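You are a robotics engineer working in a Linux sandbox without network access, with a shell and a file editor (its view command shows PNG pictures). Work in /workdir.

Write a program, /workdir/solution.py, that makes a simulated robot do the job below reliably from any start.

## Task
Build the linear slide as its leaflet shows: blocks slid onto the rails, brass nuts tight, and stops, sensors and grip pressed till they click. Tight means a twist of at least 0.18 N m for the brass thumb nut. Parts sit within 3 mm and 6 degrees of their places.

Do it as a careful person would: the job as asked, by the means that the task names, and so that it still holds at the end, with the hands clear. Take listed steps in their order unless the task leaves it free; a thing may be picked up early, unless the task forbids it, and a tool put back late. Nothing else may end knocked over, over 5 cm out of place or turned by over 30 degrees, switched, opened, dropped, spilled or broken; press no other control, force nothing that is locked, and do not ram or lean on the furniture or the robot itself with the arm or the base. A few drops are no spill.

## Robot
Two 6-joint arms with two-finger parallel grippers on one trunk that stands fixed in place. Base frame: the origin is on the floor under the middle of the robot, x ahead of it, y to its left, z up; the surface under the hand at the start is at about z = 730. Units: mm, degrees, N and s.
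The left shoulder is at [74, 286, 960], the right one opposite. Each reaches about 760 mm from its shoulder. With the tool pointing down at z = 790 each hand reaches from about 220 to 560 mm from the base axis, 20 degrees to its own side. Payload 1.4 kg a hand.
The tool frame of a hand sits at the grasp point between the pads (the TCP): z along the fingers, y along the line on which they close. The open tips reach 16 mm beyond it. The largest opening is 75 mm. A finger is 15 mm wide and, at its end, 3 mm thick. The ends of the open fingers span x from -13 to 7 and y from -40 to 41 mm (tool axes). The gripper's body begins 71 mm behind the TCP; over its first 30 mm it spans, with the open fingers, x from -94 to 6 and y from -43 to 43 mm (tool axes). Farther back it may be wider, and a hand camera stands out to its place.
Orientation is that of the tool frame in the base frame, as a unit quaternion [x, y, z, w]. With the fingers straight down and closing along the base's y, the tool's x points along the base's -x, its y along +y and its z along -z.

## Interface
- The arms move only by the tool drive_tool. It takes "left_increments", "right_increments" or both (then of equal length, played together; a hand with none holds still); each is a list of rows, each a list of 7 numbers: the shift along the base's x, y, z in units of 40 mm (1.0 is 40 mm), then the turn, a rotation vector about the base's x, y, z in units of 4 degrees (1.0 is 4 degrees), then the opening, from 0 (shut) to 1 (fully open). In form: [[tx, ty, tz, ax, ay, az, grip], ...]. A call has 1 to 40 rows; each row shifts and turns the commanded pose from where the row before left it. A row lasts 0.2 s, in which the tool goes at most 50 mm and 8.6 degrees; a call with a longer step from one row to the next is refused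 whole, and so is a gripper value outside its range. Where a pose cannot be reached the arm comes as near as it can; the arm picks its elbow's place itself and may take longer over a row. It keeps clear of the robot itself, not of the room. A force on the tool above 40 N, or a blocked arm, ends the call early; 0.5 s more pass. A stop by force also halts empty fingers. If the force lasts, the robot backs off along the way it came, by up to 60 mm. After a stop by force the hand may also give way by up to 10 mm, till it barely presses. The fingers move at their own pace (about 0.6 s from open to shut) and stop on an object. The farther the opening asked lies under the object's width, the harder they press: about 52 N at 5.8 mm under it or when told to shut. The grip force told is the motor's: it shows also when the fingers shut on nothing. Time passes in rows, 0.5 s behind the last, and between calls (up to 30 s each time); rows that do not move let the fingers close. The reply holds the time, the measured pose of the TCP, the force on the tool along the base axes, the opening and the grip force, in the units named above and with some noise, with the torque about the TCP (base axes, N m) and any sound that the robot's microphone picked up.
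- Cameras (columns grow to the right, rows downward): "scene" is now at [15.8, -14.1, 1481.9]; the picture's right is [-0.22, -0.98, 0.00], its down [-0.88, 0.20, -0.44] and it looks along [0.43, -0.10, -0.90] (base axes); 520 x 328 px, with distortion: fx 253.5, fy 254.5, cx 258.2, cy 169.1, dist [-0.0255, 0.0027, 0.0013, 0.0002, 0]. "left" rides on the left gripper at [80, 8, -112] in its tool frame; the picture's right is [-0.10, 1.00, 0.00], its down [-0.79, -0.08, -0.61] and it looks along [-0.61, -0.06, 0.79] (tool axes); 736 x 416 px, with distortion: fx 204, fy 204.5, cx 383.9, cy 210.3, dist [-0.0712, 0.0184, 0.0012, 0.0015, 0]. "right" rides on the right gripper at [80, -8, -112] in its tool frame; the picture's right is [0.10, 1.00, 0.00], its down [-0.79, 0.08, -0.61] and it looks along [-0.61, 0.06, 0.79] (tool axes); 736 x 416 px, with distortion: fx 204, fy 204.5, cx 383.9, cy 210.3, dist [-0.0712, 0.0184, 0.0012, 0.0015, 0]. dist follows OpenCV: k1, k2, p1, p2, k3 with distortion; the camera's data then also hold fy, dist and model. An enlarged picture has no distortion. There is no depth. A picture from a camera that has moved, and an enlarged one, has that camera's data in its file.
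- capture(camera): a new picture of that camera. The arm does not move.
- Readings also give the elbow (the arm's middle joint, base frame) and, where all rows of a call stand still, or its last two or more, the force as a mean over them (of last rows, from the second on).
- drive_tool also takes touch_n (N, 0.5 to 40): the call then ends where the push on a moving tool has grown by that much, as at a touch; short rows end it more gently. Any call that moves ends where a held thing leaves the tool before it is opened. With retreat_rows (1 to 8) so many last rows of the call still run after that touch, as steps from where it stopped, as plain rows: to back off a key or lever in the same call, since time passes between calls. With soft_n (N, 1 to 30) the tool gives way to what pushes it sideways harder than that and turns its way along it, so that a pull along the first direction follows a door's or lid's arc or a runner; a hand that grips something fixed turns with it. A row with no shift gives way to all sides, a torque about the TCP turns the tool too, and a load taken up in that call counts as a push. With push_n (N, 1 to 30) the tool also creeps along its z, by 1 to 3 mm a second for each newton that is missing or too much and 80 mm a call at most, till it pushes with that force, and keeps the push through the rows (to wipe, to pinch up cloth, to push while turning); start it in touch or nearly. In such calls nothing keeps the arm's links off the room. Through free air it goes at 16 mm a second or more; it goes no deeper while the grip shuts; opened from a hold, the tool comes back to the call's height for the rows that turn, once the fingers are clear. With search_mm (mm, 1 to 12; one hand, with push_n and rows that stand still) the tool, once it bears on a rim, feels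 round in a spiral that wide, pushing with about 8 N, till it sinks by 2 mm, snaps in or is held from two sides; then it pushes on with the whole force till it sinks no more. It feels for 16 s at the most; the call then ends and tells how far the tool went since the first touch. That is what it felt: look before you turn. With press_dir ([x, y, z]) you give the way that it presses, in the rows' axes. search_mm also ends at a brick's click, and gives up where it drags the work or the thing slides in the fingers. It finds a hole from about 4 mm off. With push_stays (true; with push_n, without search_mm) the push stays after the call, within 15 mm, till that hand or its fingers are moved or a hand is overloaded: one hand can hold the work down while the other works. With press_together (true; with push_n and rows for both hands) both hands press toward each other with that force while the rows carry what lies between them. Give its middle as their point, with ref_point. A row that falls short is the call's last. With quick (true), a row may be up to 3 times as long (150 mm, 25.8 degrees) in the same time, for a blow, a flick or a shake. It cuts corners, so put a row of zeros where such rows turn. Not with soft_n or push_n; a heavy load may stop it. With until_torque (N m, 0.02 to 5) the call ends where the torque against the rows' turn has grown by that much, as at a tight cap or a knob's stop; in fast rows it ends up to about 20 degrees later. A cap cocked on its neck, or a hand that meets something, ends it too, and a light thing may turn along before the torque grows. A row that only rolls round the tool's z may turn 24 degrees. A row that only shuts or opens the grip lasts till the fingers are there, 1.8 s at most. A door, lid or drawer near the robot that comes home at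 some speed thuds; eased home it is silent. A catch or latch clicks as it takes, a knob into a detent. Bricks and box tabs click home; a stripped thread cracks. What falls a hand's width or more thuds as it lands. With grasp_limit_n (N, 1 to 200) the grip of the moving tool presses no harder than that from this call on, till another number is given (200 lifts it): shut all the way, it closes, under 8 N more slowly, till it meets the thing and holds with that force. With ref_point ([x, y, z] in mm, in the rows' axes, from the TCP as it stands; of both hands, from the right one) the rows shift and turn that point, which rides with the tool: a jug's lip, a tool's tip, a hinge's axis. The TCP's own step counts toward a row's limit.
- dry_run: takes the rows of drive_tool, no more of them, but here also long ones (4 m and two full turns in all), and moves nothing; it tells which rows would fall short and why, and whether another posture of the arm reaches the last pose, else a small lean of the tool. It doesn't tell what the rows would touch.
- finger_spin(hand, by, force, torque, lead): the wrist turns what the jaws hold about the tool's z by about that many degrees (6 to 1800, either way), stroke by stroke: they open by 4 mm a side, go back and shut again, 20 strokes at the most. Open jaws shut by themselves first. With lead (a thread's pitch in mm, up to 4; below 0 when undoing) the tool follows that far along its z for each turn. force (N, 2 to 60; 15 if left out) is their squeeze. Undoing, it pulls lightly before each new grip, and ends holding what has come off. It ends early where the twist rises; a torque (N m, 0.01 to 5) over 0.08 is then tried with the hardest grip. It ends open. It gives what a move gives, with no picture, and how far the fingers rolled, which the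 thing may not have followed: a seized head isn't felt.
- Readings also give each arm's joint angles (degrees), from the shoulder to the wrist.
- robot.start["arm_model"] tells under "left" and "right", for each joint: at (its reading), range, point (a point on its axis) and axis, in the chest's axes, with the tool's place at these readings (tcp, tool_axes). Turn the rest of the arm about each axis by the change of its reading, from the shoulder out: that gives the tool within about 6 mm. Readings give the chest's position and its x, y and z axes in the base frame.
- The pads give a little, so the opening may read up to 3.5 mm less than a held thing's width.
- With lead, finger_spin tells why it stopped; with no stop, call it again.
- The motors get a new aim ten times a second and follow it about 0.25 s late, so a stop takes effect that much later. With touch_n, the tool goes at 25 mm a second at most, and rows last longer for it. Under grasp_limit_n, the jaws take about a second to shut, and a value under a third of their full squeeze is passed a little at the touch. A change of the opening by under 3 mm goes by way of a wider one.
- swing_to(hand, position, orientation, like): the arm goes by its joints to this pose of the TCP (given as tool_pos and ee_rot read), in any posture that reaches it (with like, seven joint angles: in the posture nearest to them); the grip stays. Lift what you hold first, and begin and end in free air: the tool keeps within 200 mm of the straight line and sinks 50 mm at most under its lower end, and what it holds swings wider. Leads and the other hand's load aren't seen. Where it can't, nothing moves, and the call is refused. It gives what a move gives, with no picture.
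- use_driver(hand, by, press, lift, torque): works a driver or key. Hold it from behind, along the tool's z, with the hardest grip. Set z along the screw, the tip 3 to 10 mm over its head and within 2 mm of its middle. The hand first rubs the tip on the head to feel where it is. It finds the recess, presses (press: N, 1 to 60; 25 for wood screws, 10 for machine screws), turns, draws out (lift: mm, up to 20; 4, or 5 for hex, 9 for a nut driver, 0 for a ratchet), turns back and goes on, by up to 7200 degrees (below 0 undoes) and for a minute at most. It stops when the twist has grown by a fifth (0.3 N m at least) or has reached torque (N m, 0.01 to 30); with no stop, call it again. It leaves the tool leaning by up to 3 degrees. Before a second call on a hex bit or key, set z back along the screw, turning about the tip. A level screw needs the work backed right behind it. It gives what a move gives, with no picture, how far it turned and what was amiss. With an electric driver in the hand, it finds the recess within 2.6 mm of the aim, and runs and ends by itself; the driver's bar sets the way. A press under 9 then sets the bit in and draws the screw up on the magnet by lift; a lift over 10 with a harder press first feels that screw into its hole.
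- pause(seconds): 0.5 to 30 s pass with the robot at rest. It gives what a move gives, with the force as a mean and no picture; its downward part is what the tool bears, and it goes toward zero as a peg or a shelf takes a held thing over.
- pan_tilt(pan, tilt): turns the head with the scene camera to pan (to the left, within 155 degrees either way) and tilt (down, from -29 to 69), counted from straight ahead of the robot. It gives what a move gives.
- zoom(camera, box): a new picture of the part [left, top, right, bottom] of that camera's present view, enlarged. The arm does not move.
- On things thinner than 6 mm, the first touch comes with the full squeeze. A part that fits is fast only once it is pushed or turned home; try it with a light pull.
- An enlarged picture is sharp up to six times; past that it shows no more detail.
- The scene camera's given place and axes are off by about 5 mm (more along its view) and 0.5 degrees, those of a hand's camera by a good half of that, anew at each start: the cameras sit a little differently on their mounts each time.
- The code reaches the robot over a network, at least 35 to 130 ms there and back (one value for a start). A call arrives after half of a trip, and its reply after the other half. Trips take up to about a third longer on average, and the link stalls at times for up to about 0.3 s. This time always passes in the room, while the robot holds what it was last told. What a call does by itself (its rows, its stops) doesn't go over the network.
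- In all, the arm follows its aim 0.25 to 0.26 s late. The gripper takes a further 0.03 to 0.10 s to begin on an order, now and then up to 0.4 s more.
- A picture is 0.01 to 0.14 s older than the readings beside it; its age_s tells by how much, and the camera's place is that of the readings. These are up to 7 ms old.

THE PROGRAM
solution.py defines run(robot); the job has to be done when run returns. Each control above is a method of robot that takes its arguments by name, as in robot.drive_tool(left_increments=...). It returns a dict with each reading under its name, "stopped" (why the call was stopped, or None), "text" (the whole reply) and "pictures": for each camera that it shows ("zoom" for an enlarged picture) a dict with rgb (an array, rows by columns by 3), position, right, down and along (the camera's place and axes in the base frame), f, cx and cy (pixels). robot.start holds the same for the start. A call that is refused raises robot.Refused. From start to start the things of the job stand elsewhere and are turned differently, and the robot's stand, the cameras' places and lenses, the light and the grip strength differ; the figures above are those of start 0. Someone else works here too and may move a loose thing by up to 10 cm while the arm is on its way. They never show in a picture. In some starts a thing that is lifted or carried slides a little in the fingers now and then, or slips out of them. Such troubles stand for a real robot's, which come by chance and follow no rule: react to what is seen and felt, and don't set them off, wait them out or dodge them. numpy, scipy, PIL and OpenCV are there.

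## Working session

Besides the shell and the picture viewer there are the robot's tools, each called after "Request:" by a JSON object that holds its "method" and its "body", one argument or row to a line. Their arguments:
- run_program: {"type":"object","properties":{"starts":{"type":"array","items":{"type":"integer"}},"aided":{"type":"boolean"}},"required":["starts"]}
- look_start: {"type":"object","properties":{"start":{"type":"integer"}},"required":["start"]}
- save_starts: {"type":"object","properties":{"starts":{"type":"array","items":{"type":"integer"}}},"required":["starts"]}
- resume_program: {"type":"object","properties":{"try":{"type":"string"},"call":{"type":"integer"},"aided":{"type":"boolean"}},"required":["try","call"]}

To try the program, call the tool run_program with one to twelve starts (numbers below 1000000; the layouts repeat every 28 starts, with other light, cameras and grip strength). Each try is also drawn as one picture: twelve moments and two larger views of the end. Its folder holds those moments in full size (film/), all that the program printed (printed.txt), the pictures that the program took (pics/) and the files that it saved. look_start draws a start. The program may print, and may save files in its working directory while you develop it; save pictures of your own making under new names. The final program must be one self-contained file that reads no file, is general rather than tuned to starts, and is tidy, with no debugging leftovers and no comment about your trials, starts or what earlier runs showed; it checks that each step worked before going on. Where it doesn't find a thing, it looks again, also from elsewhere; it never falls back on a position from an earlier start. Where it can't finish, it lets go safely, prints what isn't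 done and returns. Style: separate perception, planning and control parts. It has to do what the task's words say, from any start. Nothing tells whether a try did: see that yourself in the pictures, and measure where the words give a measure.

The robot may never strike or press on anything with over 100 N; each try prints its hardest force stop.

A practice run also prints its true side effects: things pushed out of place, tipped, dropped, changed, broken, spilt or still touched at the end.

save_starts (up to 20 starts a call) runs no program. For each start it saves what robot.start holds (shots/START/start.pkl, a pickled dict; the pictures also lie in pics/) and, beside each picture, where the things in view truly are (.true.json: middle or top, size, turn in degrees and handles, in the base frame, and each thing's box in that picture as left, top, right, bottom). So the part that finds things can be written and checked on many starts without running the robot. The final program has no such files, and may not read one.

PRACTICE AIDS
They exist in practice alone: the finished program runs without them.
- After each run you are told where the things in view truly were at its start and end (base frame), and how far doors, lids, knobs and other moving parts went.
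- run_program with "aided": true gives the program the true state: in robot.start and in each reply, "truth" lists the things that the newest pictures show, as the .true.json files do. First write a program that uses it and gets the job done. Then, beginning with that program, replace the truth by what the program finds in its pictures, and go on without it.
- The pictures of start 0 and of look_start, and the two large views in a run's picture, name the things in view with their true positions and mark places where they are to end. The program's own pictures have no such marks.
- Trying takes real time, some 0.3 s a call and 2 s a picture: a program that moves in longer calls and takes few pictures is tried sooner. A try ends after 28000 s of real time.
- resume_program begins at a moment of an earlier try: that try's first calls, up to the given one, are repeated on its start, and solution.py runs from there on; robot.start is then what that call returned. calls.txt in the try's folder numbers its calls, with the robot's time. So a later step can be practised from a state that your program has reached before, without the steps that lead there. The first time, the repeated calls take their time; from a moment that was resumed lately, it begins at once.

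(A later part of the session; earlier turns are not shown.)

```bash
cd /workdir && cat src/p0_head.py src/p1_shapes.py src/p2_kinds.py
```

```text
"""Builds the linear slide of the leaflet with two soft arms.

Parts of this file: geometry and kinematics, part models, perception, planning, control, and the job.
Lengths are in mm. Poses are 4x4 matrices. Angles are in radians unless a name says otherwise.
"""
import contextlib
import functools
import itertools
import math

import cv2
import numpy as np
from scipy.linalg import eigh
from scipy.spatial.transform import Rotation

cv2.setNumThreads(1)

DEG = math.pi / 180
HANDS = ("left", "right")
MAT_Z = 730.0
UP = np.array([0.0, 0.0, 1.0])


# ---------------------------------------------------------------------------------------------------
# Geometry and kinematics
# ---------------------------------------------------------------------------------------------------

def norm(v):
    return float(np.linalg.norm(v))


def unit(v):
    v = np.asarray(v, float)
    return v / (np.linalg.norm(v, axis=-1, keepdims=True) + 1e-12)


def wrap(angle, period=2 * math.pi):
    return (angle + period / 2) % period - period / 2


def rot(vector):
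    return cv2.Rodrigues(np.asarray(vector, float).reshape(3, 1))[0]


def rotvec(R):
    return cv2.Rodrigues(np.ascontiguousarray(R[:3, :3]))[0].ravel()


def rot_x(a):
    c, s = math.cos(a), math.sin(a)
    return np.array([[1, 0, 0], [0, c, -s], [0, s, c]])


def rot_y(a):
    c, s = math.cos(a), math.sin(a)
    return np.array([[c, 0, s], [0, 1, 0], [-s, 0, c]])


def rot_z(a):
    c, s = math.cos(a), math.sin(a)
    return np.array([[c, -s, 0], [s, c, 0], [0, 0, 1]])


def pose(p=(0, 0, 0), R=None):
    T = np.eye(4)
    T[:3, 3] = p
    if R is not None:
        T[:3, :3] = R
    return T


def flat_pose(x, y, z=0.0, yaw=0.0):
    return pose((x, y, z), rot_z(yaw))


def inv(T):
    return np.linalg.inv(T)


def apply(T, points):
    return np.asarray(points, float) @ T[:3, :3].T + T[:3, 3]


def apply_all(poses, points):
    return np.asarray(points, float) @ poses[:, :3, :3].transpose(0, 2, 1) + poses[:, None, :3, 3]


def shifted(T, by):
    return pose(by) @ T


def raised(T, by):
    return shifted(T, UP * by)


def turned(T, vector, about):
    """T turned by a rotation vector about a point."""
    R = rot(vector)
    return pose(about + R @ (T[:3, 3] - about), R @ T[:3, :3])


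def nudged(T, twist):
    """T shifted by twist[:3] and turned about its own origin by twist[3:], both along the outer axes."""
    return pose(T[:3, 3] + twist[:3], rot(twist[3:]) @ T[:3, :3])


def twist_between(A, B):
    """The twist that nudges A into B."""
    return np.r_[B[:3, 3] - A[:3, 3], rotvec(B[:3, :3] @ A[:3, :3].T)]


def between(A, B, share):
    return nudged(A, share * twist_between(A, B))


def apart(A, B):
    return norm(A[:3, 3] - B[:3, 3])


def yaw_of(T):
    return math.atan2(T[1, 0], T[0, 0])


def tilt_of(T):
    return math.acos(np.clip(T[2, 2], -1, 1))


def quat_matrix(q):
    return Rotation.from_quat(q).as_matrix()


def quaternion(T):
    return Rotation.from_matrix(T[:3, :3]).as_quat()


TOOL_DOWN = np.diag([-1.0, 1.0, -1.0])


def tool_rotation(heading, lean=0.0, roll=0.0):
    """Fingers down, facing the heading, with their tips swung ahead by lean and sideways by roll."""
    return rot_z(heading) @ rot_x(roll) @ rot_y(-lean) @ TOOL_DOWN


def heading_of(T):
    return math.atan2(-T[0, 1], T[1, 1])


class Kinematics:
    """One arm. Its joints: swing, shoulder, elbow, wrist pitch, wrist yaw and roll."""

    SHOULDER, UPPER, FORE, WRIST = 20.0, 264.0, (245.0, 60.0), 74.0
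    TCP = np.array([-44.0, 0.0, -166.3])

    def __init__(self, hand):
        side = 1 if hand == "left" else -1
        self.base = np.array([60.0, 300.0 * side, 960.0])
        self.sign = np.array([-side, 1, 1, 1, side, side])
        ends = np.array([self.from_readings([-148, -88, 0, 2, -88, 2, -118]),
                         self.from_readings([173, 118, 0, 175, 88, 178, 118])])
        self.low, self.high = ends.min(0), ends.max(0)

    def from_readings(self, degrees):
        return (np.delete(np.asarray(degrees, float), 2) - [0, 0, 90, 90, 90, 0]) * self.sign * DEG

    def chain(self, q):
        """The tool's pose, and a point and the direction of each joint's axis."""
        R0 = rot_z(q[0])
        shoulder = self.base + R0[:, 0] * self.SHOULDER
        elbow = shoulder + R0 @ rot_y(q[1])[:, 2] * self.UPPER
        wrist = elbow + R0 @ rot_y(q[1] + q[2]) @ [self.FORE[0], 0, self.FORE[1]]
        R3 = R0 @ rot_y(q[1] + q[2] + q[3])
        centre = wrist - R3[:, 2] * self.WRIST
        R5 = R3 @ rot_x(q[4]) @ rot_z(q[5])
        points = np.array([self.base, shoulder, elbow, wrist, centre, centre])
        axes = np.array([UP, R0[:, 1], R0[:, 1], R0[:, 1], R3[:, 0], R5[:, 2]])
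        return pose(centre + R5 @ self.TCP, R5 @ TOOL_DOWN), points, axes

    def forward(self, q):
        return self.chain(q)[0]

    def jacobian(self, q, at=(0, 0, 0)):
        """The twist that each joint gives to a point of the tool."""
        T, points, axes = self.chain(q)
        return np.vstack([np.cross(axes, apply(T, at) - points).T, axes.T])

    def inverse(self, T):
        """Elbow-up joints for one or many poses, and the mm of stretch that the arm has left there."""
        R = T[..., :3, :3] @ TOOL_DOWN
        centre = T[..., :3, 3] - R @ self.TCP - self.base
        swing = np.arctan2(centre[..., 1], centre[..., 0])
        c, s = np.cos(swing)[..., None], np.sin(swing)[..., None]
        ahead, aside = c * R[..., 0, :] + s * R[..., 1, :], c * R[..., 1, :] - s * R[..., 0, :]
        yaw = np.arcsin(np.clip(-aside[..., 2], -1, 1))
        pitch, roll = np.arctan2(ahead[..., 2], R[..., 2, 2]), np.arctan2(aside[..., 0], aside[..., 1])
        r = np.hypot(centre[..., 0], centre[..., 1]) - self.SHOULDER + self.WRIST * np.sin(pitch)
        z = centre[..., 2] + self.WRIST * np.cos(pitch)
        span, fore = np.hypot(r, z), math.hypot(*self.FORE)
        bend = np.arccos(np.clip((span ** 2 - self.UPPER ** 2 - fore ** 2) / (2 * self.UPPER * fore), -1, 0.985))
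        shoulder = np.arctan2(r, z) - np.arctan2(fore * np.sin(bend), self.UPPER + fore * np.cos(bend))
        elbow = bend - math.atan2(*self.FORE)
        return np.stack([swing, shoulder, elbow, pitch - shoulder - elbow, yaw, roll], -1), self.UPPER + fore - span

    def room(self, q):
        """The least angle that a joint has left to an end of its range."""
        return np.minimum(q - self.low, self.high - q).min(-1)


# ---------------------------------------------------------------------------------------------------
# Models of the parts and of the gripper
# ---------------------------------------------------------------------------------------------------

UNSEEN = (0, 0)


def rectangle(length, width, z, x=0.0, y=0.0):
    return np.array([[x + a * length / 2, y + b * width / 2, z] for a, b in ((-1, -1), (1, -1), (1, 1), (-1, 1))])


def section(x, width, low, high):
    return np.array([[x, -width / 2, low], [x, width / 2, low], [x, width / 2, high], [x, -width / 2, high]])


def circle(radius, z, x=0.0, y=0.0, count=16):
    a = np.arange(count) * 2 * math.pi / count
    return np.column_stack([x + radius * np.cos(a), y + radius * np.sin(a), np.full(count, float(z))])


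class Shape:
    """Convex solids, which hide what is behind them, and sampled edges, which are looked for in pictures.

    An edge sample holds a point, a tangent, the normals of its two faces, the length that it stands for,
    and how well it shows as an outline and as a crease. A solid's tint tells whether it has the colour
    by which its part is found (1), may have it (0), or has another (-1).
    """

    def __init__(self):
        self.edges = np.zeros((0, 15))
        self.barrels, self.solids, self.patches = [], [], []
        self.corners = np.zeros((0, 3))
        self.tint = 1

    def tinted(self, tint):
        self.tint = tint
        return self

    def patch(self, corners, tint):
        self.patches.append((corners, tint))
        return self

    def _edge(self, points, tangents, first, second, length, outline, crease):
        columns = [np.broadcast_to(c, (len(points), 3))
                   for c in (points, tangents, first, second, (length, outline, crease))]
        self.edges = np.vstack([self.edges, np.hstack(columns)])

    def line(self, a, b, first=UP, second=UP, outline=1.0, crease=1.0):
        a, b = np.asarray(a, float), np.asarray(b, float)
        length = norm(b - a)
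        count = int(length / (1.2 if length > 100 else 0.6) + 0.01)
        if count > 0 and max(outline, crease) > 0:
            t = (np.arange(count)[:, None] + 0.5) / count
            self._edge(a + t * (b - a), unit(b - a), first, second, length / count, outline, crease)
        return self

    def ring(self, radius, z, x=0.0, y=0.0, below=(0, 1), above=(0, 1), outline=1.0, crease=1.0):
        """A circular edge; its faces' normals are given as (outward, upward)."""
        count = 12 * math.ceil(radius * 0.85)
        out = circle(1, 0, count=count)
        self._edge(out * radius + (x, y, z), np.cross(UP, out), out * below[0] + UP * below[1],
                   out * above[0] + UP * above[1], 2 * math.pi * radius / count, outline, crease)
        return self

    def prism(self, low, high, foot=(0.3, 0.3), sides=(0.6, 0.2), top=(1.0, 0.8)):
        """The convex solid between two polygons, with weights (outline, crease) for its three kinds of edges."""
        low, high = np.asarray(low, float), np.asarray(high, float)
        corners = np.vstack([low, high])
        middle, after = corners.mean(0), np.roll(np.arange(len(low)), -1)
        anchors = np.vstack([(low + high + low[after] + high[after]) / 4, low[:1], high[:1]])
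        normals = unit(np.vstack([np.cross(high[after] - low, high - low[after]),
                                  [np.cross(p[1] - p[0], p[2] - p[0]) for p in (low, high)]]))
        normals *= np.sign(np.sum(normals * (anchors - middle), 1))[:, None]
        self.solids.append((normals, np.sum(normals * anchors, 1), middle,
                            np.linalg.norm(corners - middle, axis=1).max()))
        self.corners = np.vstack([self.corners, corners])
        for i, j in enumerate(after):
            self.line(low[i], low[j], normals[i], normals[-2], *foot)
            self.line(high[i], high[j], normals[i], normals[-1], *top)
            self.line(low[j], high[j], normals[i], normals[j], *sides)
        return self.patch(corners, self.tint)

    def bulk(self, low, high):
        return self.prism(low, high, UNSEEN, UNSEEN, UNSEEN)

    def lathe(self, profile, x=0.0, y=0.0, foot=(0.3, 0.3), outline=1.0, crease=0.5):
        """A round solid about an upright axis; the profile lists (radius, z) upwards."""
        steps = list(zip(profile, profile[1:]))
        normals = [(0, -1)] + [unit((b[1] - a[1], a[0] - b[0])) for a, b in steps] + [(0, 1)]
        for i, (radius, z) in enumerate(profile):
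            self.ring(radius, z, x, y, normals[i], normals[i + 1], *(foot if i == 0 else (outline, crease)))
        for a, b in steps:
            self.bulk(circle(*a, x, y, 12), circle(*b, x, y, 12))
            if a[0] == b[0]:
                self.barrels.append((x, y, a[0], a[1], b[1], outline))
        return self

    def seen_edges(self, eye):
        """Points, tangents, lengths and weights of the edges that face an eye in the shape's frame."""
        e = self.edges
        sight = unit(eye - e[:, :3])
        first, second = np.sum(sight * e[:, 6:9], 1), np.sum(sight * e[:, 9:12], 1)
        weight = np.where(np.minimum(first, second) > 0, e[:, 14], e[:, 13]) * (np.maximum(first, second) > 0.1)
        parts = [np.column_stack([e[:, :6], e[:, 12], weight])[weight > 0]]
        for x, y, radius, low, high, outline in self.barrels:
            distance = math.hypot(eye[0] - x, eye[1] - y)
            if distance > radius * 1.2:
                z = np.arange(low + 0.3, high, 0.6)
                for side in (-1, 1):
                    a = math.atan2(eye[1] - y, eye[0] - x) + side * math.acos(radius / distance)
                    rows = np.tile([x + radius * math.cos(a), y + radius * math.sin(a), 0, 0, 0, 1, 0.6, outline],
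                                   (len(z), 1))
                    rows[:, 2] = z
                    parts.append(rows)
        return np.vstack(parts)

    def hides(self, eye, points, grow):
        """Which sight lines from the eye to the points pass through the shape, grown by some mm."""
        hidden = np.zeros(len(points), bool)
        sight = points - eye
        length = np.linalg.norm(sight, axis=1) + 1e-9
        for normals, offsets, middle, radius in self.solids:
            ahead = sight @ (middle - eye) / length
            miss = norm(middle - eye) ** 2 - ahead ** 2 + (ahead - np.clip(ahead, 0, length)) ** 2
            near = np.flatnonzero(miss < (radius + 2 * max(grow, 0)) ** 2)
            if len(near):
                rate = sight[near] @ normals.T
                t = (offsets + grow - normals @ eye) / np.where(np.abs(rate) < 1e-9, 1e-9, rate)
                enter, leave = np.where(rate < 0, t, 0).max(1), np.where(rate >= 0, t, 1).min(1)
                hidden[near] |= np.maximum(enter, 0) < np.minimum(leave, 1)
        return hidden


SIGNS = (-1, 1)
CORNERS = list(itertools.product(SIGNS, SIGNS))
BED_TOP, RAIL_Y, RAIL_HEIGHT, BLOCK_X, BLOCK_HEIGHT, TABLE_TOP, STOP_X = 14.0, 36.0, 14.0, 28.2, 22.0, 8.0, 86.0
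HOLDER_TOP, HOLDER_HOLES = 25.4, (-78.0, -26.0, 26.0, 78.0)
PIN_LENGTH, RIDE, PITCH = 22.0, 2.0, 1.0
# Where along the bed a block is set down, and where the nose of its rail has entered it.
ENTRY_X, NOSE_X = 134.0, 128.0
# Twists in N m. Both lie well above the 0.18 that is asked for, as the wrist's friction is only roughly known.
TWIST_AIM, TWIST_LEAST = 0.38, 0.28


def bed_shape(pin=11.0, pin_r=2.4, scale_pin=11.0, tab=8.2, tab_l=15.0, tab_w=7.0, plate=12.0):
    top = BED_TOP
    shape = Shape().prism(rectangle(330, 170, top - plate), rectangle(330, 170, top), foot=(0.2, 0.2), top=(1, 0.5)).tinted(0)
    for a, b in CORNERS:
        shape.ring(2.95, top, a * STOP_X, b * RAIL_Y)
        shape.lathe([(pin_r, top), (pin_r, top + pin - 2), (1.5, top + pin)], a * 50, b * RAIL_Y, UNSEEN, 0.7, 1)
    for a in SIGNS:
        shape.lathe([(pin_r, top), (pin_r, top + scale_pin - 2), (1.5, top + scale_pin)], a * 62, -73, UNSEEN, 0.7, 1)
        shoulder = rectangle(tab_l, tab_w, top + tab - 2, a * 50, 73)
        shape.prism(rectangle(tab_l, tab_w, top, a * 50, 73), shoulder, sides=(0.3, 0))
        shape.prism(shoulder, rectangle(tab_l - 2, tab_w - 2, top + tab, a * 50, 73), foot=UNSEEN)
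    return shape


def rail_shape(width=16.0, flat=97.8, tip=103.0, nose_w=12.3, nose_z=11.0, hole=2.9):
    shape = Shape().prism(rectangle(2 * flat, width, 12), rectangle(2 * flat, width, RAIL_HEIGHT), UNSEEN, UNSEEN)
    shape.tinted(0).bulk(rectangle(2 * flat, width, 0), rectangle(2 * flat, width, 12))
    for a in SIGNS:
        shape.ring(hole, RAIL_HEIGHT, a * 50).ring(hole, RAIL_HEIGHT, a * STOP_X)
        shape.bulk(section(a * flat, width, 0, RAIL_HEIGHT), section(a * tip, nose_w, 0, nose_z))
        slope = unit((a * (RAIL_HEIGHT - nose_z), 0, tip - flat))
        shape.line((a * tip, -nose_w / 2, nose_z), (a * tip, nose_w / 2, nose_z), slope, slope)
        for b in SIGNS:
            shape.line((a * flat, b * width / 2, RAIL_HEIGHT), (a * tip, b * nose_w / 2, nose_z), slope, slope)
    return shape


def block_shape(length=56.0, width=34.0, steel=20.1, stud=2.8, tip=2.0, top=42.0, bevel=1.0, slot_w=17.2, slot_z=12.6,
                lip=4.0, neck=13.0):
    shape = Shape().tinted(0).prism(rectangle(length, width, 0), rectangle(length, width, BLOCK_HEIGHT), UNSEEN)
    shape.patch(rectangle(2 * steel, width, BLOCK_HEIGHT), -1)
    for a in SIGNS:
        end, out = a * length / 2, (a, 0, 0)
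        shape.patch(np.vstack([section(x, width, 0, BLOCK_HEIGHT) for x in (end, a * steel)]), 1)
        shape.line((a * steel, -width / 2, BLOCK_HEIGHT), (a * steel, width / 2, BLOCK_HEIGHT))
        shape.line((end, -slot_w / 2, slot_z), (end, slot_w / 2, slot_z), out, out)
        for b in SIGNS:
            outline = [(slot_w, slot_z), (slot_w, lip), (neck, lip), (neck, 0), (width, 0)]
            for (w0, z0), (w1, z1) in zip(outline, outline[1:]):
                shape.line((end, b * w0 / 2, z0), (end, b * w1 / 2, z1), out, out, 0, 0.3 if z0 else 0.8)
            side = (0, b, 0)
            shape.line((a * steel, b * width / 2, 0), (a * steel, b * width / 2, BLOCK_HEIGHT), side, side, 0, 0.5)
            shape.line((a * steel, b * width / 2, 0), (end, b * width / 2, 0), side, side, 0, 0.5)
    return shape.lathe([(stud, BLOCK_HEIGHT), (stud, top - bevel), (tip, top)], foot=UNSEEN, outline=0.6)


def table_shape(length=110.0, width=108.0, hole=3.85, post=7.0, tip=5.7, top=36.0, bevel=2.0):
    shape = Shape().prism(rectangle(length, width, 6), rectangle(length, width, TABLE_TOP), UNSEEN, UNSEEN)
    shape.tinted(0).bulk(rectangle(length, width, 0), rectangle(length, width, 6))
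    for a, b in CORNERS:
        shape.ring(hole, TABLE_TOP, a * BLOCK_X, b * RAIL_Y, crease=2.0)
    return shape.lathe([(post, TABLE_TOP), (post, top - bevel), (tip, top)], foot=UNSEEN, outline=0.6)


def bar_shape(length=144.0, width=16.0, height=14.0, hole=2.9):
    shape = Shape().prism(rectangle(length, width, 0), rectangle(length, width, height), (0.5, 0.5), top=(1, 0.4))
    return shape.ring(hole, height, 62).ring(hole, height, -62)


def nut_shape(radius=12.7, rim=12.2, low=5.0, top=15.0, bevel=0.8, hole=3.15, hub=7.0):
    shape = Shape().tinted(0).lathe([(hub, 0), (hub, low)], foot=(0.7, 0.7), outline=0.5, crease=0)
    shape.lathe([(radius, low), (radius, top - bevel), (rim, top)], foot=(0.5, 0.5))
    shape.ring(hole, top).ring(hole, 0, below=(0, -1), above=(0, -1))
    return shape.patch(circle(rim, top), 1).patch(circle(rim, low), 1)


def stop_shape(pin=2.5, tip=1.7, point=1.5, head=11.9, neck=22.0, bevel=2.5, rim=10.5, top=38.0):
    shape = Shape().tinted(-1).lathe([(tip, 0), (pin, point), (pin, neck)], foot=(0.5, 0.5), outline=0.7, crease=0.2)
    return shape.tinted(1).lathe([(head, neck), (head, top - bevel), (rim, top)], foot=(1, 0.6), crease=0.3)


def grip_shape(radius=12.9, shoulder=20.0, rim=9.0, top=26.0):
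    shape = Shape().tinted(0).lathe([(radius, 0), (radius, shoulder), (rim, top)], foot=(0.3, 0.3), crease=0.2)
    shape.patch(circle(rim + 1, top - 1), 1)
    return shape.ring(7.5, 0, below=(0, -1), above=(0, -1), crease=0.5)


def sensor_shape(length=28.0, width=16.0, top=25.4, lamp=2.5, lamp_z=26.0):
    return Shape().prism(rectangle(length, width, 0), rectangle(length, width, top), (0.6, 0.6)).ring(lamp, lamp_z)


def holder_shape():
    shape = Shape().prism(rectangle(190, 40, 0), rectangle(190, 40, HOLDER_TOP))
    for x in HOLDER_HOLES:
        shape.ring(3.35, HOLDER_TOP, x, crease=2.0)
    return shape


def box(length, width, low, high, x=0.0, y=0.0):
    """A volume: its middle, its half sizes, and the radius by which it is widened sideways."""
    return np.array([x, y, (low + high) / 2, length / 2, width / 2, (high - low) / 2, 0])


def drum(radius, low, high, x=0.0, y=0.0):
    return np.array([x, y, (low + high) / 2, 0, 0, (high - low) / 2, radius])


class Hold:
    """A way to pinch a part: where, across which of its axes (None: any) and how wide, and how awkward it is.

    A rough hold leaves the part's turn to chance, so it only serves to move the part to another place on the mat.
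    """

    def __init__(self, centre, axis, width, cost=0.0, rough=False):
        self.centre, self.axis, self.width, self.cost, self.rough = np.array(centre, float), axis, width, cost, rough


class Kind:
    """A sort of thing. It looks the same after a turn by 1/folds of a circle about its z; round things have 0 folds."""

    def __init__(self, name, count, colour, folds, shape, volumes, holds=(), tumbles=(), weight=0.0):
        self.name, self.count, self.colour, self.folds = name, count, colour, folds
        self.shape, self.volumes, self.holds, self.weight = shape, volumes, holds, weight
        self.middle = volumes[0][:3]
        self.size = 2 * np.linalg.norm(shape.corners - self.middle, axis=1).max()
        self.balls = np.pad(np.vstack([shape.edges[::12, :3], shape.corners[::2]]), ((0, 0), (0, 1)))
        self.rests = [self.resting(R) for R in (np.eye(3), *tumbles)]

    def resting(self, R):
        """The pose with this rotation that lies on z = 0 with its middle over the origin."""
        middle = R @ self.middle
        return pose((-middle[0], -middle[1], -(self.shape.corners @ R[2]).min()), R)


ON_SIDE, ON_END, ON_HEAD = rot_x(90 * DEG), rot_y(90 * DEG), rot_y(180 * DEG)

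BED = Kind("bed", 1, "dark", 1, bed_shape(),
           [box(330, 170, 0, BED_TOP)] + [drum(2.5, 0, 25, a * 50, b * RAIL_Y) for a, b in CORNERS]
           + [drum(2.5, 0, 25, a * 62, -73) for a in SIGNS] + [box(15, 7, 0, 22.5, a * 50, 73) for a in SIGNS])
HOLDER = Kind("holder", 1, "wood", 2, holder_shape(), [box(190, 40, 0, HOLDER_TOP)])
RAIL = Kind("rail", 2, "light", 2, rail_shape(), [box(206, 16, 0, RAIL_HEIGHT)],
            [Hold((x, 0, 11), "y", 16, (x / 30) ** 2) for x in (0, -20, 20, -40, 40, -65, 65)], weight=3.0)
BLOCK = Kind("block", 4, "green", 2, block_shape(), [box(56, 34, 0, BLOCK_HEIGHT), drum(3, 22, 42)],
             [Hold((0, 0, 14), "y", 34), Hold((0, 0, 14), "x", 56, 1), Hold((0, 0, 33), None, 5.6, 4)],
             [ON_SIDE, ON_END, rot_x(127 * DEG)], weight=1.2)
STOP = Kind("stop", 4, "red", 0, stop_shape(), [drum(12, PIN_LENGTH, 38), drum(2.5, 0, PIN_LENGTH)],
            [Hold((0, 0, 32.5), "y", 24), Hold((0, 0, 27.5), "y", 24, 0.5)], [ON_END, ON_HEAD, rot_y(66 * DEG)])
TABLE = Kind("table", 1, "light", 2, table_shape(), [box(110, 108, 0, TABLE_TOP), drum(7, 8, 36)],
             [Hold((0, 0, 24), None, 14)], weight=2.5)
NUT = Kind("nut", 4, "yellow", 0, nut_shape(), [drum(13, 0, 15)],
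           [Hold((0, 0, 11.5), "y", 25.5), Hold((0, 0, 7.5), "y", 25.5, 1)], [ON_END, ON_HEAD])
GRIP = Kind("grip", 1, "dark", 0, grip_shape(), [drum(13, 0, 26)], [Hold((0, 0, 13), "y", 26)], [ON_END, ON_HEAD])
BLUE, YELLOW = (Kind(colour + " sensor", 1, colour, 2, sensor_shape(), [box(28, 16, 0, 25.4)],
                     [Hold((0, 0, 16), "x", 28), Hold((0, 0, 16), "y", 16, 0.3), Hold((0, 0, 20.5), "x", 28, 0.8),
                      Hold((0, 4.5, 20.5), "x", 28, 2), Hold((0, 0, 14), None, 32, 2, rough=True)],
                     [ON_SIDE, ON_END, ON_HEAD]) for colour in ("blue", "yellow"))
BAR = Kind("scale bar", 1, "light", 1, bar_shape(), [box(144, 16, 0, 14)],
           [Hold((x, 0, 11), "y", 16, (x / 40) ** 2) for x in (0, -22, 22, -45, 45)])
PART_KINDS = (TABLE, RAIL, BAR, BLOCK, STOP, YELLOW, NUT, BLUE, GRIP)

FULL_OPENING = 75.0
PINCH, TIP = np.array([-1.0, 0.0, 11.0]), np.array([0.0, 0.0, 16.0])
# A finger in sections along the tool's z: z, x of its far edge, its thickness at its near and at its far edge.
FINGER = np.array([[16.0, -5.7, 2.7, 2.7], [7.5, -14.3, 4.2, 3.2], [-11.3, -27.4, 7.6, 5.5], [-26.5, -35.5, 13.9, 8.0],
                   [-45.0, -66.0, 20.0, 12.0], [-56.0, -100.0, 23.5, 20.0], [-67.0, -100.0, 23.5, 23.5]])
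FINGER_NEAR = 5.2


@functools.lru_cache(None)
def gripper_shape(opening):
    shape = Shape().bulk(rectangle(106, 130, -62, -44), rectangle(106, 130, -92, -44))
    shape.bulk(rectangle(70, 70, -92, -44), rectangle(70, 70, -220, -44))
    for a in SIGNS:
        y = opening / 2
        cuts = [np.array([[FINGER_NEAR, y, z], [FINGER_NEAR, y + thick, z], [far, y + thin, z], [far, y, z]])
                * (1, a, 1) for z, far, thick, thin in FINGER]
        for low, high in zip(cuts, cuts[1:]):
            shape.bulk(low, high)
        for low, high in zip(cuts[:3], cuts[1:]):
            shape.line(low[1], high[1], (1, 0, 0), (1, 0, 0)).line(low[3], high[3], (0, -a, 0), (0, -a, 0))
        shape.line(cuts[0][0], cuts[0][1], (1, 0, 0), (1, 0, 0), 3, 3)
        shape.line(cuts[0][0], cuts[0][3], (0, -a, 0), (0, -a, 0))
    return shape


@functools.lru_cache(None)
def gripper_balls(opening):
    """Balls (x, y, z, radius) that cover the gripper's surface; all but the fingers' ends carry a margin."""
    balls = [(80, 0, -112, 22), (30, 0, -112, 12), (-44, 0, -125, 38), (-44, 0, -170, 45)]
    balls += [(x, y, -80, 14) for x in (-88, -44, 0) for y in (-38, 0, 38)]
    for z in (16, 12, 7.5, 2, -4, -11, -18, -26, -35, -45, -51, -56, -66):
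        far, thick, thin = (np.interp(-z, -FINGER[:, 0], FINGER[:, i]) for i in (1, 2, 3))
        spots = [*np.linspace((FINGER_NEAR, thick), (far, thin), 3 if z > 0 else 4), (far, 0), (FINGER_NEAR, 0)]
        balls += [(x, a * (opening / 2 + y), z, max(-z / 10 - 2, 0)) for x, y in spots for a in SIGNS]
    return np.array(balls)


COARSE_BALLS = np.array([(-10, 0, -5, 38), (-25, 0, -55, 55), (-75, 0, -65, 55), (60, 0, -112, 60), (-44, 0, -150, 85)])
SIGHT_BALLS = np.linspace((80, 0, -112, 0), (*PINCH, 18), 12)


@functools.lru_cache(None)
def guard_balls(opening):
    """Balls about the gripper that the robot's own controller keeps off its trunk."""
    balls = [(86, 0, -123, 32), (-44, 0, -110, 58), (-44, 0, -170, 43)]
    for a in SIGNS:
        finger = [(x, a * (opening / 2 + y), z, 17) for x, y, z in ((4, 23.5, -59), (-91, 23.5, -59), (4, 1.5, 10.5))]
        balls += [ball for ends in itertools.combinations(finger, 2) for ball in np.linspace(*ends, 5)]
    return np.array(balls)
```

```bash
cd /workdir && cat src/p4_find.py
```

```text
# ---------------------------------------------------------------------------------------------------
# Perception: finding things
# ---------------------------------------------------------------------------------------------------

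MAT_RGB = np.array([92.0, 108.0, 95.0])
ROBOT = Kind("robot", 1, None, 1, Shape().bulk(rectangle(312, 890, 792), rectangle(312, 890, 858)),
             [box(300, 876, 798, 853)] + [drum(49, 840, 1000, 60, a * 300) for a in SIGNS])


class Thing(Body):
    """A thing in the room. A part is fitted once it sits in its place in the slide."""

    def __init__(self, kind, at, score=1.0):
        super().__init__(kind.shape, at)
        self.kind, self.score, self.fitted = kind, score, False

    @property
    def middle(self):
        return apply(self.pose, self.kind.middle)

    @property
    def top(self):
        return apply(self.pose, self.shape.corners)[:, 2].max()

    def covers(self, point):
        """Whether a point lies over or under the thing."""
        return self.distance(np.r_[point[:2], self.middle[2]]) < 0

    def gaps(self, tools, balls):
        """For each pose of a tool the least distance of its balls from the thing."""
        return (self.distance(apply_all(tools, balls[:, :3])) - balls[:, 3]).min(1)

    def distance(self, points):
        """Signed distance of points from the thing."""
        local = apply(inv(self.pose), points)
        nearest = np.inf
        for volume in self.kind.volumes:
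            beyond = np.abs(local - volume[:3]) - volume[3:6]
            x, y, z = beyond[..., 0], beyond[..., 1], beyond[..., 2]
            flat = np.hypot(np.maximum(x, 0), np.maximum(y, 0)) + np.minimum(np.maximum(x, y), 0) - volume[6]
            nearest = np.minimum(nearest, np.hypot(np.maximum(flat, 0), np.maximum(z, 0))
                                 + np.minimum(np.maximum(flat, z), 0))
        return nearest


TRUNK = Thing(ROBOT, np.eye(4))


class World:
    """What is known of the room."""

    def __init__(self):
        self.bed = self.holder = self.leaflet = self.outline = None
        self.parts = []

    def things(self, without=None):
        return [t for t in (self.bed, self.holder, self.leaflet, *self.parts) if t is not None and t is not without]

    def loose(self, kind=None):
        return [part for part in self.parts if not part.fitted and kind in (None, part.kind)]

    def fitted(self, kind=None):
        return [part for part in self.parts if part.fitted and kind in (None, part.kind)]

    def carriage(self):
        return [part for part in self.fitted() if part.kind in (BLOCK, TABLE, NUT, GRIP)]

    def along(self, part):
        """A part's place along the bed."""
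        return apply(inv(self.bed.pose), part.middle)[0]

    def with_rider(self, part):
        """A block with its nut, or the table with its grip."""
        riders = self.fitted(NUT if part.kind is BLOCK else GRIP)
        return [part] + [rider for rider in riders if norm((rider.middle - part.middle)[:2]) < 10]

    def run_along(self, block, x, y=None):
        """Notes where on its rail a block stands."""
        y = apply(inv(self.bed.pose), block.middle)[1] if y is None else y
        spot = apply(self.bed.pose, (x, math.copysign(np.clip(abs(y), RAIL_Y - 0.6, RAIL_Y + 0.6), y), 0))
        for part in self.with_rider(block):
            part.pose = shifted(part.pose, (spot - part.middle) * (1, 1, 0))

    def missing(self, kind):
        return kind.count - sum(thing.kind is kind for thing in self.things())

    def on_mat(self, point):
        """How far a point lies within the mat's outline."""
        return cv2.pointPolygonTest(self.outline, (float(point[0]), float(point[1])), True)

    def ground(self, point):
        """The height of the firm, flat surface at a place."""
        level = MAT_Z
        for thing in (self.bed, self.holder, *self.fitted(TABLE)):
            if thing is not None and thing.covers(point):
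                level = max(level, thing.middle[2] + thing.kind.volumes[0][5])
        return level


def locate_part(view, part, others, about, cov):
    """As locate. A long part fits fairly well anywhere along itself, so other places along it are tried too."""
    best = locate(view, [part], others, about, cov)
    for x in (36, -36, 12, -12, 24, -24, 48, -48, 60, -60) if part.kind in (RAIL, BAR) else ():
        if 0.4 < best.support < 0.92:
            shift = pose(part.pose[:3, 0] * x)
            fit = locate(view, [part.moved(shift)], others, about, cov)
            fit.motion = fit.motion @ shift
            best = fit if fit.good(best.support + 0.04) else best
    return best


def settled(part, world):
    """The resting pose into which a part that was let go will have tipped."""
    up, rests = part.pose[2, :3], []
    for rest in part.kind.rests:
        spins = [math.atan2(up[1], up[0]) - math.atan2(rest[2, 1], rest[2, 0])] if not part.kind.folds else (0, math.pi)
        rests += [rot_z(spin) @ rest[2, :3] for spin in spins]
    below = part.pose[:3, :3] @ max(rests, key=lambda rest: rest @ up)
    at = turned(part.pose, unit(np.cross(below, UP)) * math.acos(min(below[2], 1)), part.middle)
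    return raised(at, world.ground(part.middle) - apply(at, part.shape.corners)[:, 2].min())


def stitch(wide, tiles, box_, zoom):
    """One large view of a box of a wide view, from enlarged tiles of it."""
    size = (int((box_[2] - box_[0]) * zoom), int((box_[3] - box_[1]) * zoom))
    focal, centre = wide.focal[0] * zoom, (wide.centre - box_[:2]) * zoom
    grid = np.stack(np.meshgrid(np.arange(size[0]), np.arange(size[1])), -1).astype(np.float32)
    rays = np.dstack([(grid - centre) / focal, np.ones(size[::-1])]) * 1000
    coarse = cv2.remap(wide.rgb, wide.pixels(rays).astype(np.float32), None, cv2.INTER_LINEAR).astype(np.float32)
    total, weight = coarse * 1e-3, np.full(size[::-1], 1e-3, np.float32)
    to_rays = np.linalg.inv([[focal, 0, centre[0]], [0, focal, centre[1]], [0, 0, 1]])
    for tile in tiles:
        lens = np.array([[tile.focal[0], 0, tile.centre[0]], [0, tile.focal[1], tile.centre[1]], [0, 0, 1]])
        warp = lens @ tile.told[:3, :3].T @ wide.told[:3, :3] @ to_rays
        ramps = [np.minimum(np.arange(n), np.arange(n)[::-1]).clip(1, 20) - 1.0 for n in (tile.height, tile.width)]
        image, share = (cv2.warpPerspective(a.astype(np.float32), warp, size, flags=mode | cv2.WARP_INVERSE_MAP)
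                        for a, mode in ((tile.rgb, cv2.INTER_CUBIC), (np.outer(*ramps), cv2.INTER_LINEAR)))
        if np.any(share > 0):
            total += image * share[..., None] * np.median(coarse[share > 0] / (image[share > 0] + 0.5))
            weight += share
    right, down, along, position = wide.told[:3].T
    return View({"rgb": np.clip(total / weight[..., None], 0, 255), "f": focal, "cx": centre[0], "cy": centre[1],
                 "right": right, "down": down, "along": along, "position": position})


def colour_masks(view):
    """Classes of colour, judged against the green mat so that light and colour cast do not matter."""
    image = cv2.GaussianBlur(view.rgb.astype(np.float32), (0, 0), 0.8) + 2
    r, g, b = np.moveaxis(image, 2, 0)
    greenish = (g > 1.08 * r) & (g > 1.04 * b) & (g < 1.4 * r) & (g > 55)
    if greenish.mean() > 0.02:
        r, g, b = np.moveaxis(image * (MAT_RGB / np.median(image[greenish], 0)).astype(np.float32), 2, 0)
    level = (r + g + b) / MAT_RGB.sum()
    return {"red": (r > 1.55 * g) & (r > 1.55 * b) & (g < 1.45 * b),
            "yellow": (g > 1.45 * b) & (r > 0.95 * g) & (r < 1.55 * g) & (g - b > 1.2 * (r - g)),
            "wood": (r > 1.17 * g) & (r < 1.6 * g) & (g > 1.2 * b) & (g - b < 1.6 * (r - g)),
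            "blue": (b > 1.6 * r) & (b > 1.3 * g),
            "green": (g > 1.45 * r) & (g > 1.35 * b),
            "light": (r > 1.25 * MAT_RGB[0]) & (g < 1.11 * r) & (r < 1.12 * b),
            "white": r > 1.75 * MAT_RGB[0],
            "dark": (level < 0.72) & (g < 1.06 * b) & (b < 1.45 * r) & (r < 1.3 * g) | (level < 0.4),
            "mat": (g > 1.08 * r) & (g > 1.06 * b) & (g < 1.45 * r) & (level > 0.5)}


def blobs(mask, least):
    """The pixels of each patch of a mask with at least so many of them, the largest first."""
    _, labels, stats, _ = cv2.connectedComponentsWithStats(mask.astype(np.uint8), connectivity=4)
    for i in np.argsort(-stats[1:, 4]) + 1:
        x, y, w, h, area = stats[i]
        if area >= least:
            yield np.argwhere(labels[y:y + h, x:x + w] == i)[:, ::-1] + (x, y)


def fill(image, pixels, value):
    hull = cv2.convexHull(np.round(np.clip(pixels, -3000, 5000) * 16).astype(np.int32))
    cv2.fillConvexPoly(image, hull, value, shift=4)


def silhouette(view, body):
    image = np.zeros((view.height, view.width), np.uint8)
    for corners, _ in body.shape.patches:
        fill(image, view.project(apply(body.pose, corners)), 1)
    return cv2.dilate(image, np.ones((5, 5))) > 0


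def coarse_spots(view):
    """The points of the mat's plane, or points far off, at every sixth pixel."""
    grid = np.stack(np.meshgrid(np.arange(0, view.width, 6), np.arange(0, view.height, 6)), -1) + 2.5
    rays, eye = unit(view.rays(grid)), view.pose[:3, 3]
    return (eye + rays * (MAT_Z - eye[2]) / np.minimum(rays[:, 2:], -0.03)).reshape(*grid.shape[:2], 3)


def hidden_by(view, bodies):
    """Where bodies, which may reach behind the camera, hide the mat."""
    spots = coarse_spots(view)
    hidden = np.zeros(spots.shape[:2], np.uint8)
    for body in bodies:
        back = inv(body.pose)
        hidden |= body.shape.hides(apply(back, view.pose[:3, 3]), apply(back, spots.reshape(-1, 3)),
                                   body.blur).reshape(hidden.shape)
    return cv2.resize(hidden * 255, None, fx=6, fy=6)[:view.height, :view.width] > 0


def mat_outline(view):
    """The mat's outline on the floor plan, from the large green patches of a view."""
    mask = cv2.morphologyEx(colour_masks(view)["mat"].astype(np.uint8), cv2.MORPH_OPEN, np.ones((5, 5)))
    found = list(blobs(mask, 0.08 * max(mask.sum(), 2000)))
    if not found:
        return None
    spots = view.on_level(np.vstack(found)[::7], MAT_Z)[:, :2]
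    under_robot = spots[spots[:, 0] < 215] - (70, 0)
    return cv2.convexHull(np.vstack([spots, under_robot]).astype(np.float32))


def over_mat(view, world, margin):
    """Where a view looks at the mat, at least a margin inside of its outline."""
    spots = coarse_spots(view)
    inside = np.array([[world.on_mat(spot) for spot in row] for row in spots], np.float32)
    return cv2.resize(inside, None, fx=6, fy=6)[:view.height, :view.width] > margin


def find_leaflet(view, world):
    """The leaflet's board, by the line on which the largest white patch over the mat stands."""
    over, masks = over_mat(view, world, 5), colour_masks(view)
    pale = (view.rgb[..., 2] > 1.3 * np.median(view.rgb[masks["mat"]][:, 2])) & ~masks["mat"]
    for pixels in blobs(pale & over, 0.04 * over.sum()):
        spots = view.on_level(pixels[::3], MAT_Z)[:, :2]
        spots = spots[np.argsort(spots[:, 0])]
        foot = spots[np.unique(np.round(spots[:, 1] / 4), return_index=True)[1]]
        lines = [(a, unit(b - a)) for a, b in zip(foot, foot[25:])]
        near = [np.abs((foot - a) @ (d[1], -d[0])) < 3 for a, d in lines]
        if near and max(n.sum() for n in near) > 45:
            foot = foot[max(near, key=np.sum)]
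            along, width = foot[0] - foot[-1], norm(foot[0] - foot[-1]) + 12
            shape = Shape().bulk(rectangle(width, 10, 0, y=2), rectangle(width, 10, 290, y=95))
            kind = Kind("leaflet", 1, None, 1, shape, [box(width, 200, 0, 90, y=100), box(width, 180, 90, 290, y=110)])
            return Thing(kind, flat_pose(*(foot[0] + foot[-1]) / 2, MAT_Z, math.atan2(along[1], along[0])))
    return None


class Finder:
    """Explains the coloured patches of a view by things that rest on the mat or on the bed."""

    def __init__(self, view, world, known, screens=()):
        self.view, self.world, self.masks = view, world, colour_masks(view)
        self.masks["light"] &= self.masks["white"] | over_mat(view, world, 0)
        self.others = [body for body in (TRUNK, world.leaflet, *screens) if body is not None]
        self.unknown = hidden_by(view, self.others)
        for mask in self.masks.values():
            mask &= ~self.unknown
        for thing in known:
            if thing is not world.leaflet and thing.in_view(view):
                self._account_for(thing)

    def _account_for(self, thing):
        covered = silhouette(self.view, thing)
        for colour in (thing.kind.colour, "light", "dark")[:1 if thing.kind is BED else 3]:
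            self.masks[colour] &= ~covered
        if thing.kind.size < 100:
            self.unknown |= covered
        self.others.append(thing)

    def find(self, wanted):
        """The best things of each kind, up to the numbers wanted."""
        found = []
        for colour in dict.fromkeys(kind.colour for kind, count in wanted.items() if count > 0):
            kinds = [kind for kind in wanted if kind.colour == colour]
            for pixels in itertools.islice(blobs(self.masks[colour], 20), 25):
                for _ in range(4):
                    pixels = pixels[self.masks[colour][pixels[:, 1], pixels[:, 0]]]
                    thing = self._explain(pixels, kinds) if len(pixels) >= 20 else None
                    if thing is None:
                        break
                    found.append(thing)
                    self._account_for(thing)
        found.sort(key=lambda thing: -thing.score)
        return [thing for kind, count in wanted.items() for thing in [t for t in found if t.kind is kind][:count]]

    def _explain(self, pixels, kinds):
        view = self.view
        pixel = pixels[np.argmin(np.sum((pixels - pixels.mean(0)) ** 2, 1))]
        spot = view.on_level([pixel], MAT_Z + 20)[0]
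        if self.world.on_mat(spot) < -45:
            return None
        area = len(pixels) / view.scale_at(spot) ** 2
        things = []
        for kind in kinds:
            if not 1.2 * kind.size < area < 3 * kind.size ** 2:
                continue
            for rest in kind.rests:
                guesses = []
                for yaw in self._yaws(kind, rest, pixels):
                    at = self._placed(kind, rest, yaw, pixel)
                    score, _, shift = self._match(kind, at, 0.55)
                    guesses.append((score, self._placed(kind, rest, yaw, pixel + shift)))
                guesses.sort(key=lambda guess: -guess[0])
                things += [Thing(kind, at, score) for score, at in guesses[:2] if score > 0.3]
        floor = max([thing.score for thing in things], default=0) - 0.25
        things = [self._refined(thing) for thing in things if thing.score > floor]
        best = max(things, key=lambda thing: thing.score, default=None)
        return best if best is not None and best.score > 0.66 and self.world.on_mat(best.middle) > -30 else None

    def _yaws(self, kind, rest, pixels):
        upright = abs(rest[2, 2]) > 0.99
        if upright and kind.folds == 0:
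            return [0.0]
        period = 360 // kind.folds if upright else 360
        if kind.size < 100:
            return np.arange(0, period, 20) * DEG
        spots = self.view.on_level(cv2.convexHull(pixels.astype(np.int32)), MAT_Z + 12)[:, :2]
        return (cv2.minAreaRect(spots.astype(np.float32))[2] + np.arange(0, period, 90)) * DEG

    def _placed(self, kind, rest, yaw, pixel):
        """The resting pose whose middle shows at a pixel."""
        height, level = apply(rest, kind.middle)[2], MAT_Z
        if kind.size < 180:
            for rise in (47.0, BED_TOP):
                spot = self.view.on_level([pixel], MAT_Z + rise + height)[0]
                if abs(self.world.ground(spot) - MAT_Z - rise) < 6:
                    level = self.world.ground(spot)
                    break
        if kind is STOP and rest[2, 2] > 0.9 and self.world.holder is not None:
            hanging = MAT_Z + HOLDER_TOP - PIN_LENGTH
            if self.world.holder.distance(self.view.on_level([pixel], hanging + height)[0] - 15 * UP) < 11:
                level = hanging
        spot = self.view.on_level([pixel], level + height)[0]
        return flat_pose(spot[0], spot[1], level, yaw) @ rest

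    def _match(self, kind, at, reach):
        """Agreement of a kind's colour pattern with the view, its share in sight, and its best shift in pixels."""
        view, middle = self.view, apply(at, kind.middle)
        size = kind.size * view.scale_at(middle)
        shrink = min(1.5, (50 if kind.size < 100 else 130) / size)
        half, pad = int(0.75 * size * shrink) + 5, int(reach * size * shrink)
        centre, to_camera = view.project(middle), inv(view.pose) @ at
        patches = [(apply(to_camera, corners), tint) for corners, tint in kind.shape.patches]
        paint = np.zeros((2 * half + 1,) * 2, np.uint8)
        for local, tint in sorted(patches, key=lambda patch: (patch[1] != 0, -norm(patch[0].mean(0)))):
            fill(paint, (view.pixels(local) - centre) * shrink + half, tint + 2)
        sure = cv2.erode((paint == 3).astype(np.float32), np.ones((3, 3)))
        ring = cv2.dilate((paint > 0).astype(np.float32), np.ones((7, 7))) * (paint == 0)
        other = cv2.erode((paint == 1).astype(np.float32), np.ones((2, 2)))
        pattern = (sure / (sure.sum() + 1) - 0.6 * ring / (ring.sum() + 1) - 0.4 * other / (other.sum() + 25))
        window = np.array([[shrink, 0, half + pad - centre[0] * shrink], [0, shrink, half + pad - centre[1] * shrink]])
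        x, y = np.clip(centre - (half + pad) / shrink - 2, 0, (view.width - 2, view.height - 2)).astype(int)
        crop = np.s_[y:y + int(2 * (half + pad) / shrink) + 6, x:x + int(2 * (half + pad) / shrink) + 6]
        window[:, 2] += (x * shrink, y * shrink)
        signs = np.where(self.masks[kind.colour][crop], 1, self.unknown[crop] - 1.0).astype(np.float32)
        signs = cv2.warpAffine(signs, window, (2 * (half + pad) + 1,) * 2)
        _, score, _, (x, y) = cv2.minMaxLoc(cv2.matchTemplate(signs, pattern, cv2.TM_CCORR))
        known = signs[y:y + len(paint), x:x + len(paint)] != 0
        weight = max(np.abs(pattern)[known].sum(), 0.6 * np.abs(pattern).sum())
        return score / weight, sure[known].sum() / (sure.sum() + 1), np.array([x - pad, y - pad]) / shrink

    def _refined(self, guess):
        kind, upright = guess.kind, tilt_of(guess.pose) < 0.1
        cov = slack((1.5 + kind.size / 60,) * 2 + (0,), (0, 0, 9 if kind.size < 100 else 2))
        fit = locate_part(self.view, guess, self.others, guess.middle, cov)
        at = fit.motion @ guess.pose
        agreement, share, _ = self._match(kind, at, 0)
        doubt = 0 if upright else {STOP: 0.0, GRIP: 0.2}.get(kind, 0.06)
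        return Thing(kind, at, (agreement + fit.support) / 2 - doubt - max(0.65 - share, 0))


def bar_reads_forward(view, at):
    """Above 0 if the scale bar's figures, its darkest marks, lie on the side of its -y."""
    across = np.arange(-5.5, 5.6, 0.5)
    grid = np.stack(np.meshgrid(np.arange(-52, 52, 0.5), across, [14.0]), -1)[:, :, 0]
    face = cv2.remap(view.rgb, view.project(apply(at, grid)).astype(np.float32), None, cv2.INTER_LINEAR).mean(2)
    darkness = np.percentile(face, 90, axis=1) - np.percentile(face, 15, axis=1)
    return -float(darkness @ np.sign(across) / (darkness.sum() + 1e-6))


def read_layout(view, world):
    """Finds the bed, the leaflet and the holder, and corrects the view's pose so that the bed lies flat."""
    world.leaflet = find_leaflet(view, world)
    beds = Finder(view, world, world.things()).find({BED: 1})
    if not beds:
        return False
    ways = [Thing(BED, beds[0].pose @ pose(R=rot_z(yaw))) for yaw in (0, math.pi)]
    fits = [locate(view, [bed], [], bed.middle, slack((4, 3, 7), (0.5, 0.5, 1))) for bed in ways]
    bed, fit = max(zip(ways, fits), key=lambda pair: pair[1].support)
    seen = fit.motion @ bed.pose
    world.bed = Thing(BED, flat_pose(seen[0, 3], seen[1, 3], MAT_Z, yaw_of(seen)))
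    view.pose = world.bed.pose @ inv(seen) @ view.pose
    world.leaflet = find_leaflet(view, world)
    world.holder = next(iter(Finder(view, world, world.things()).find({HOLDER: 1})), None)
    return True
```

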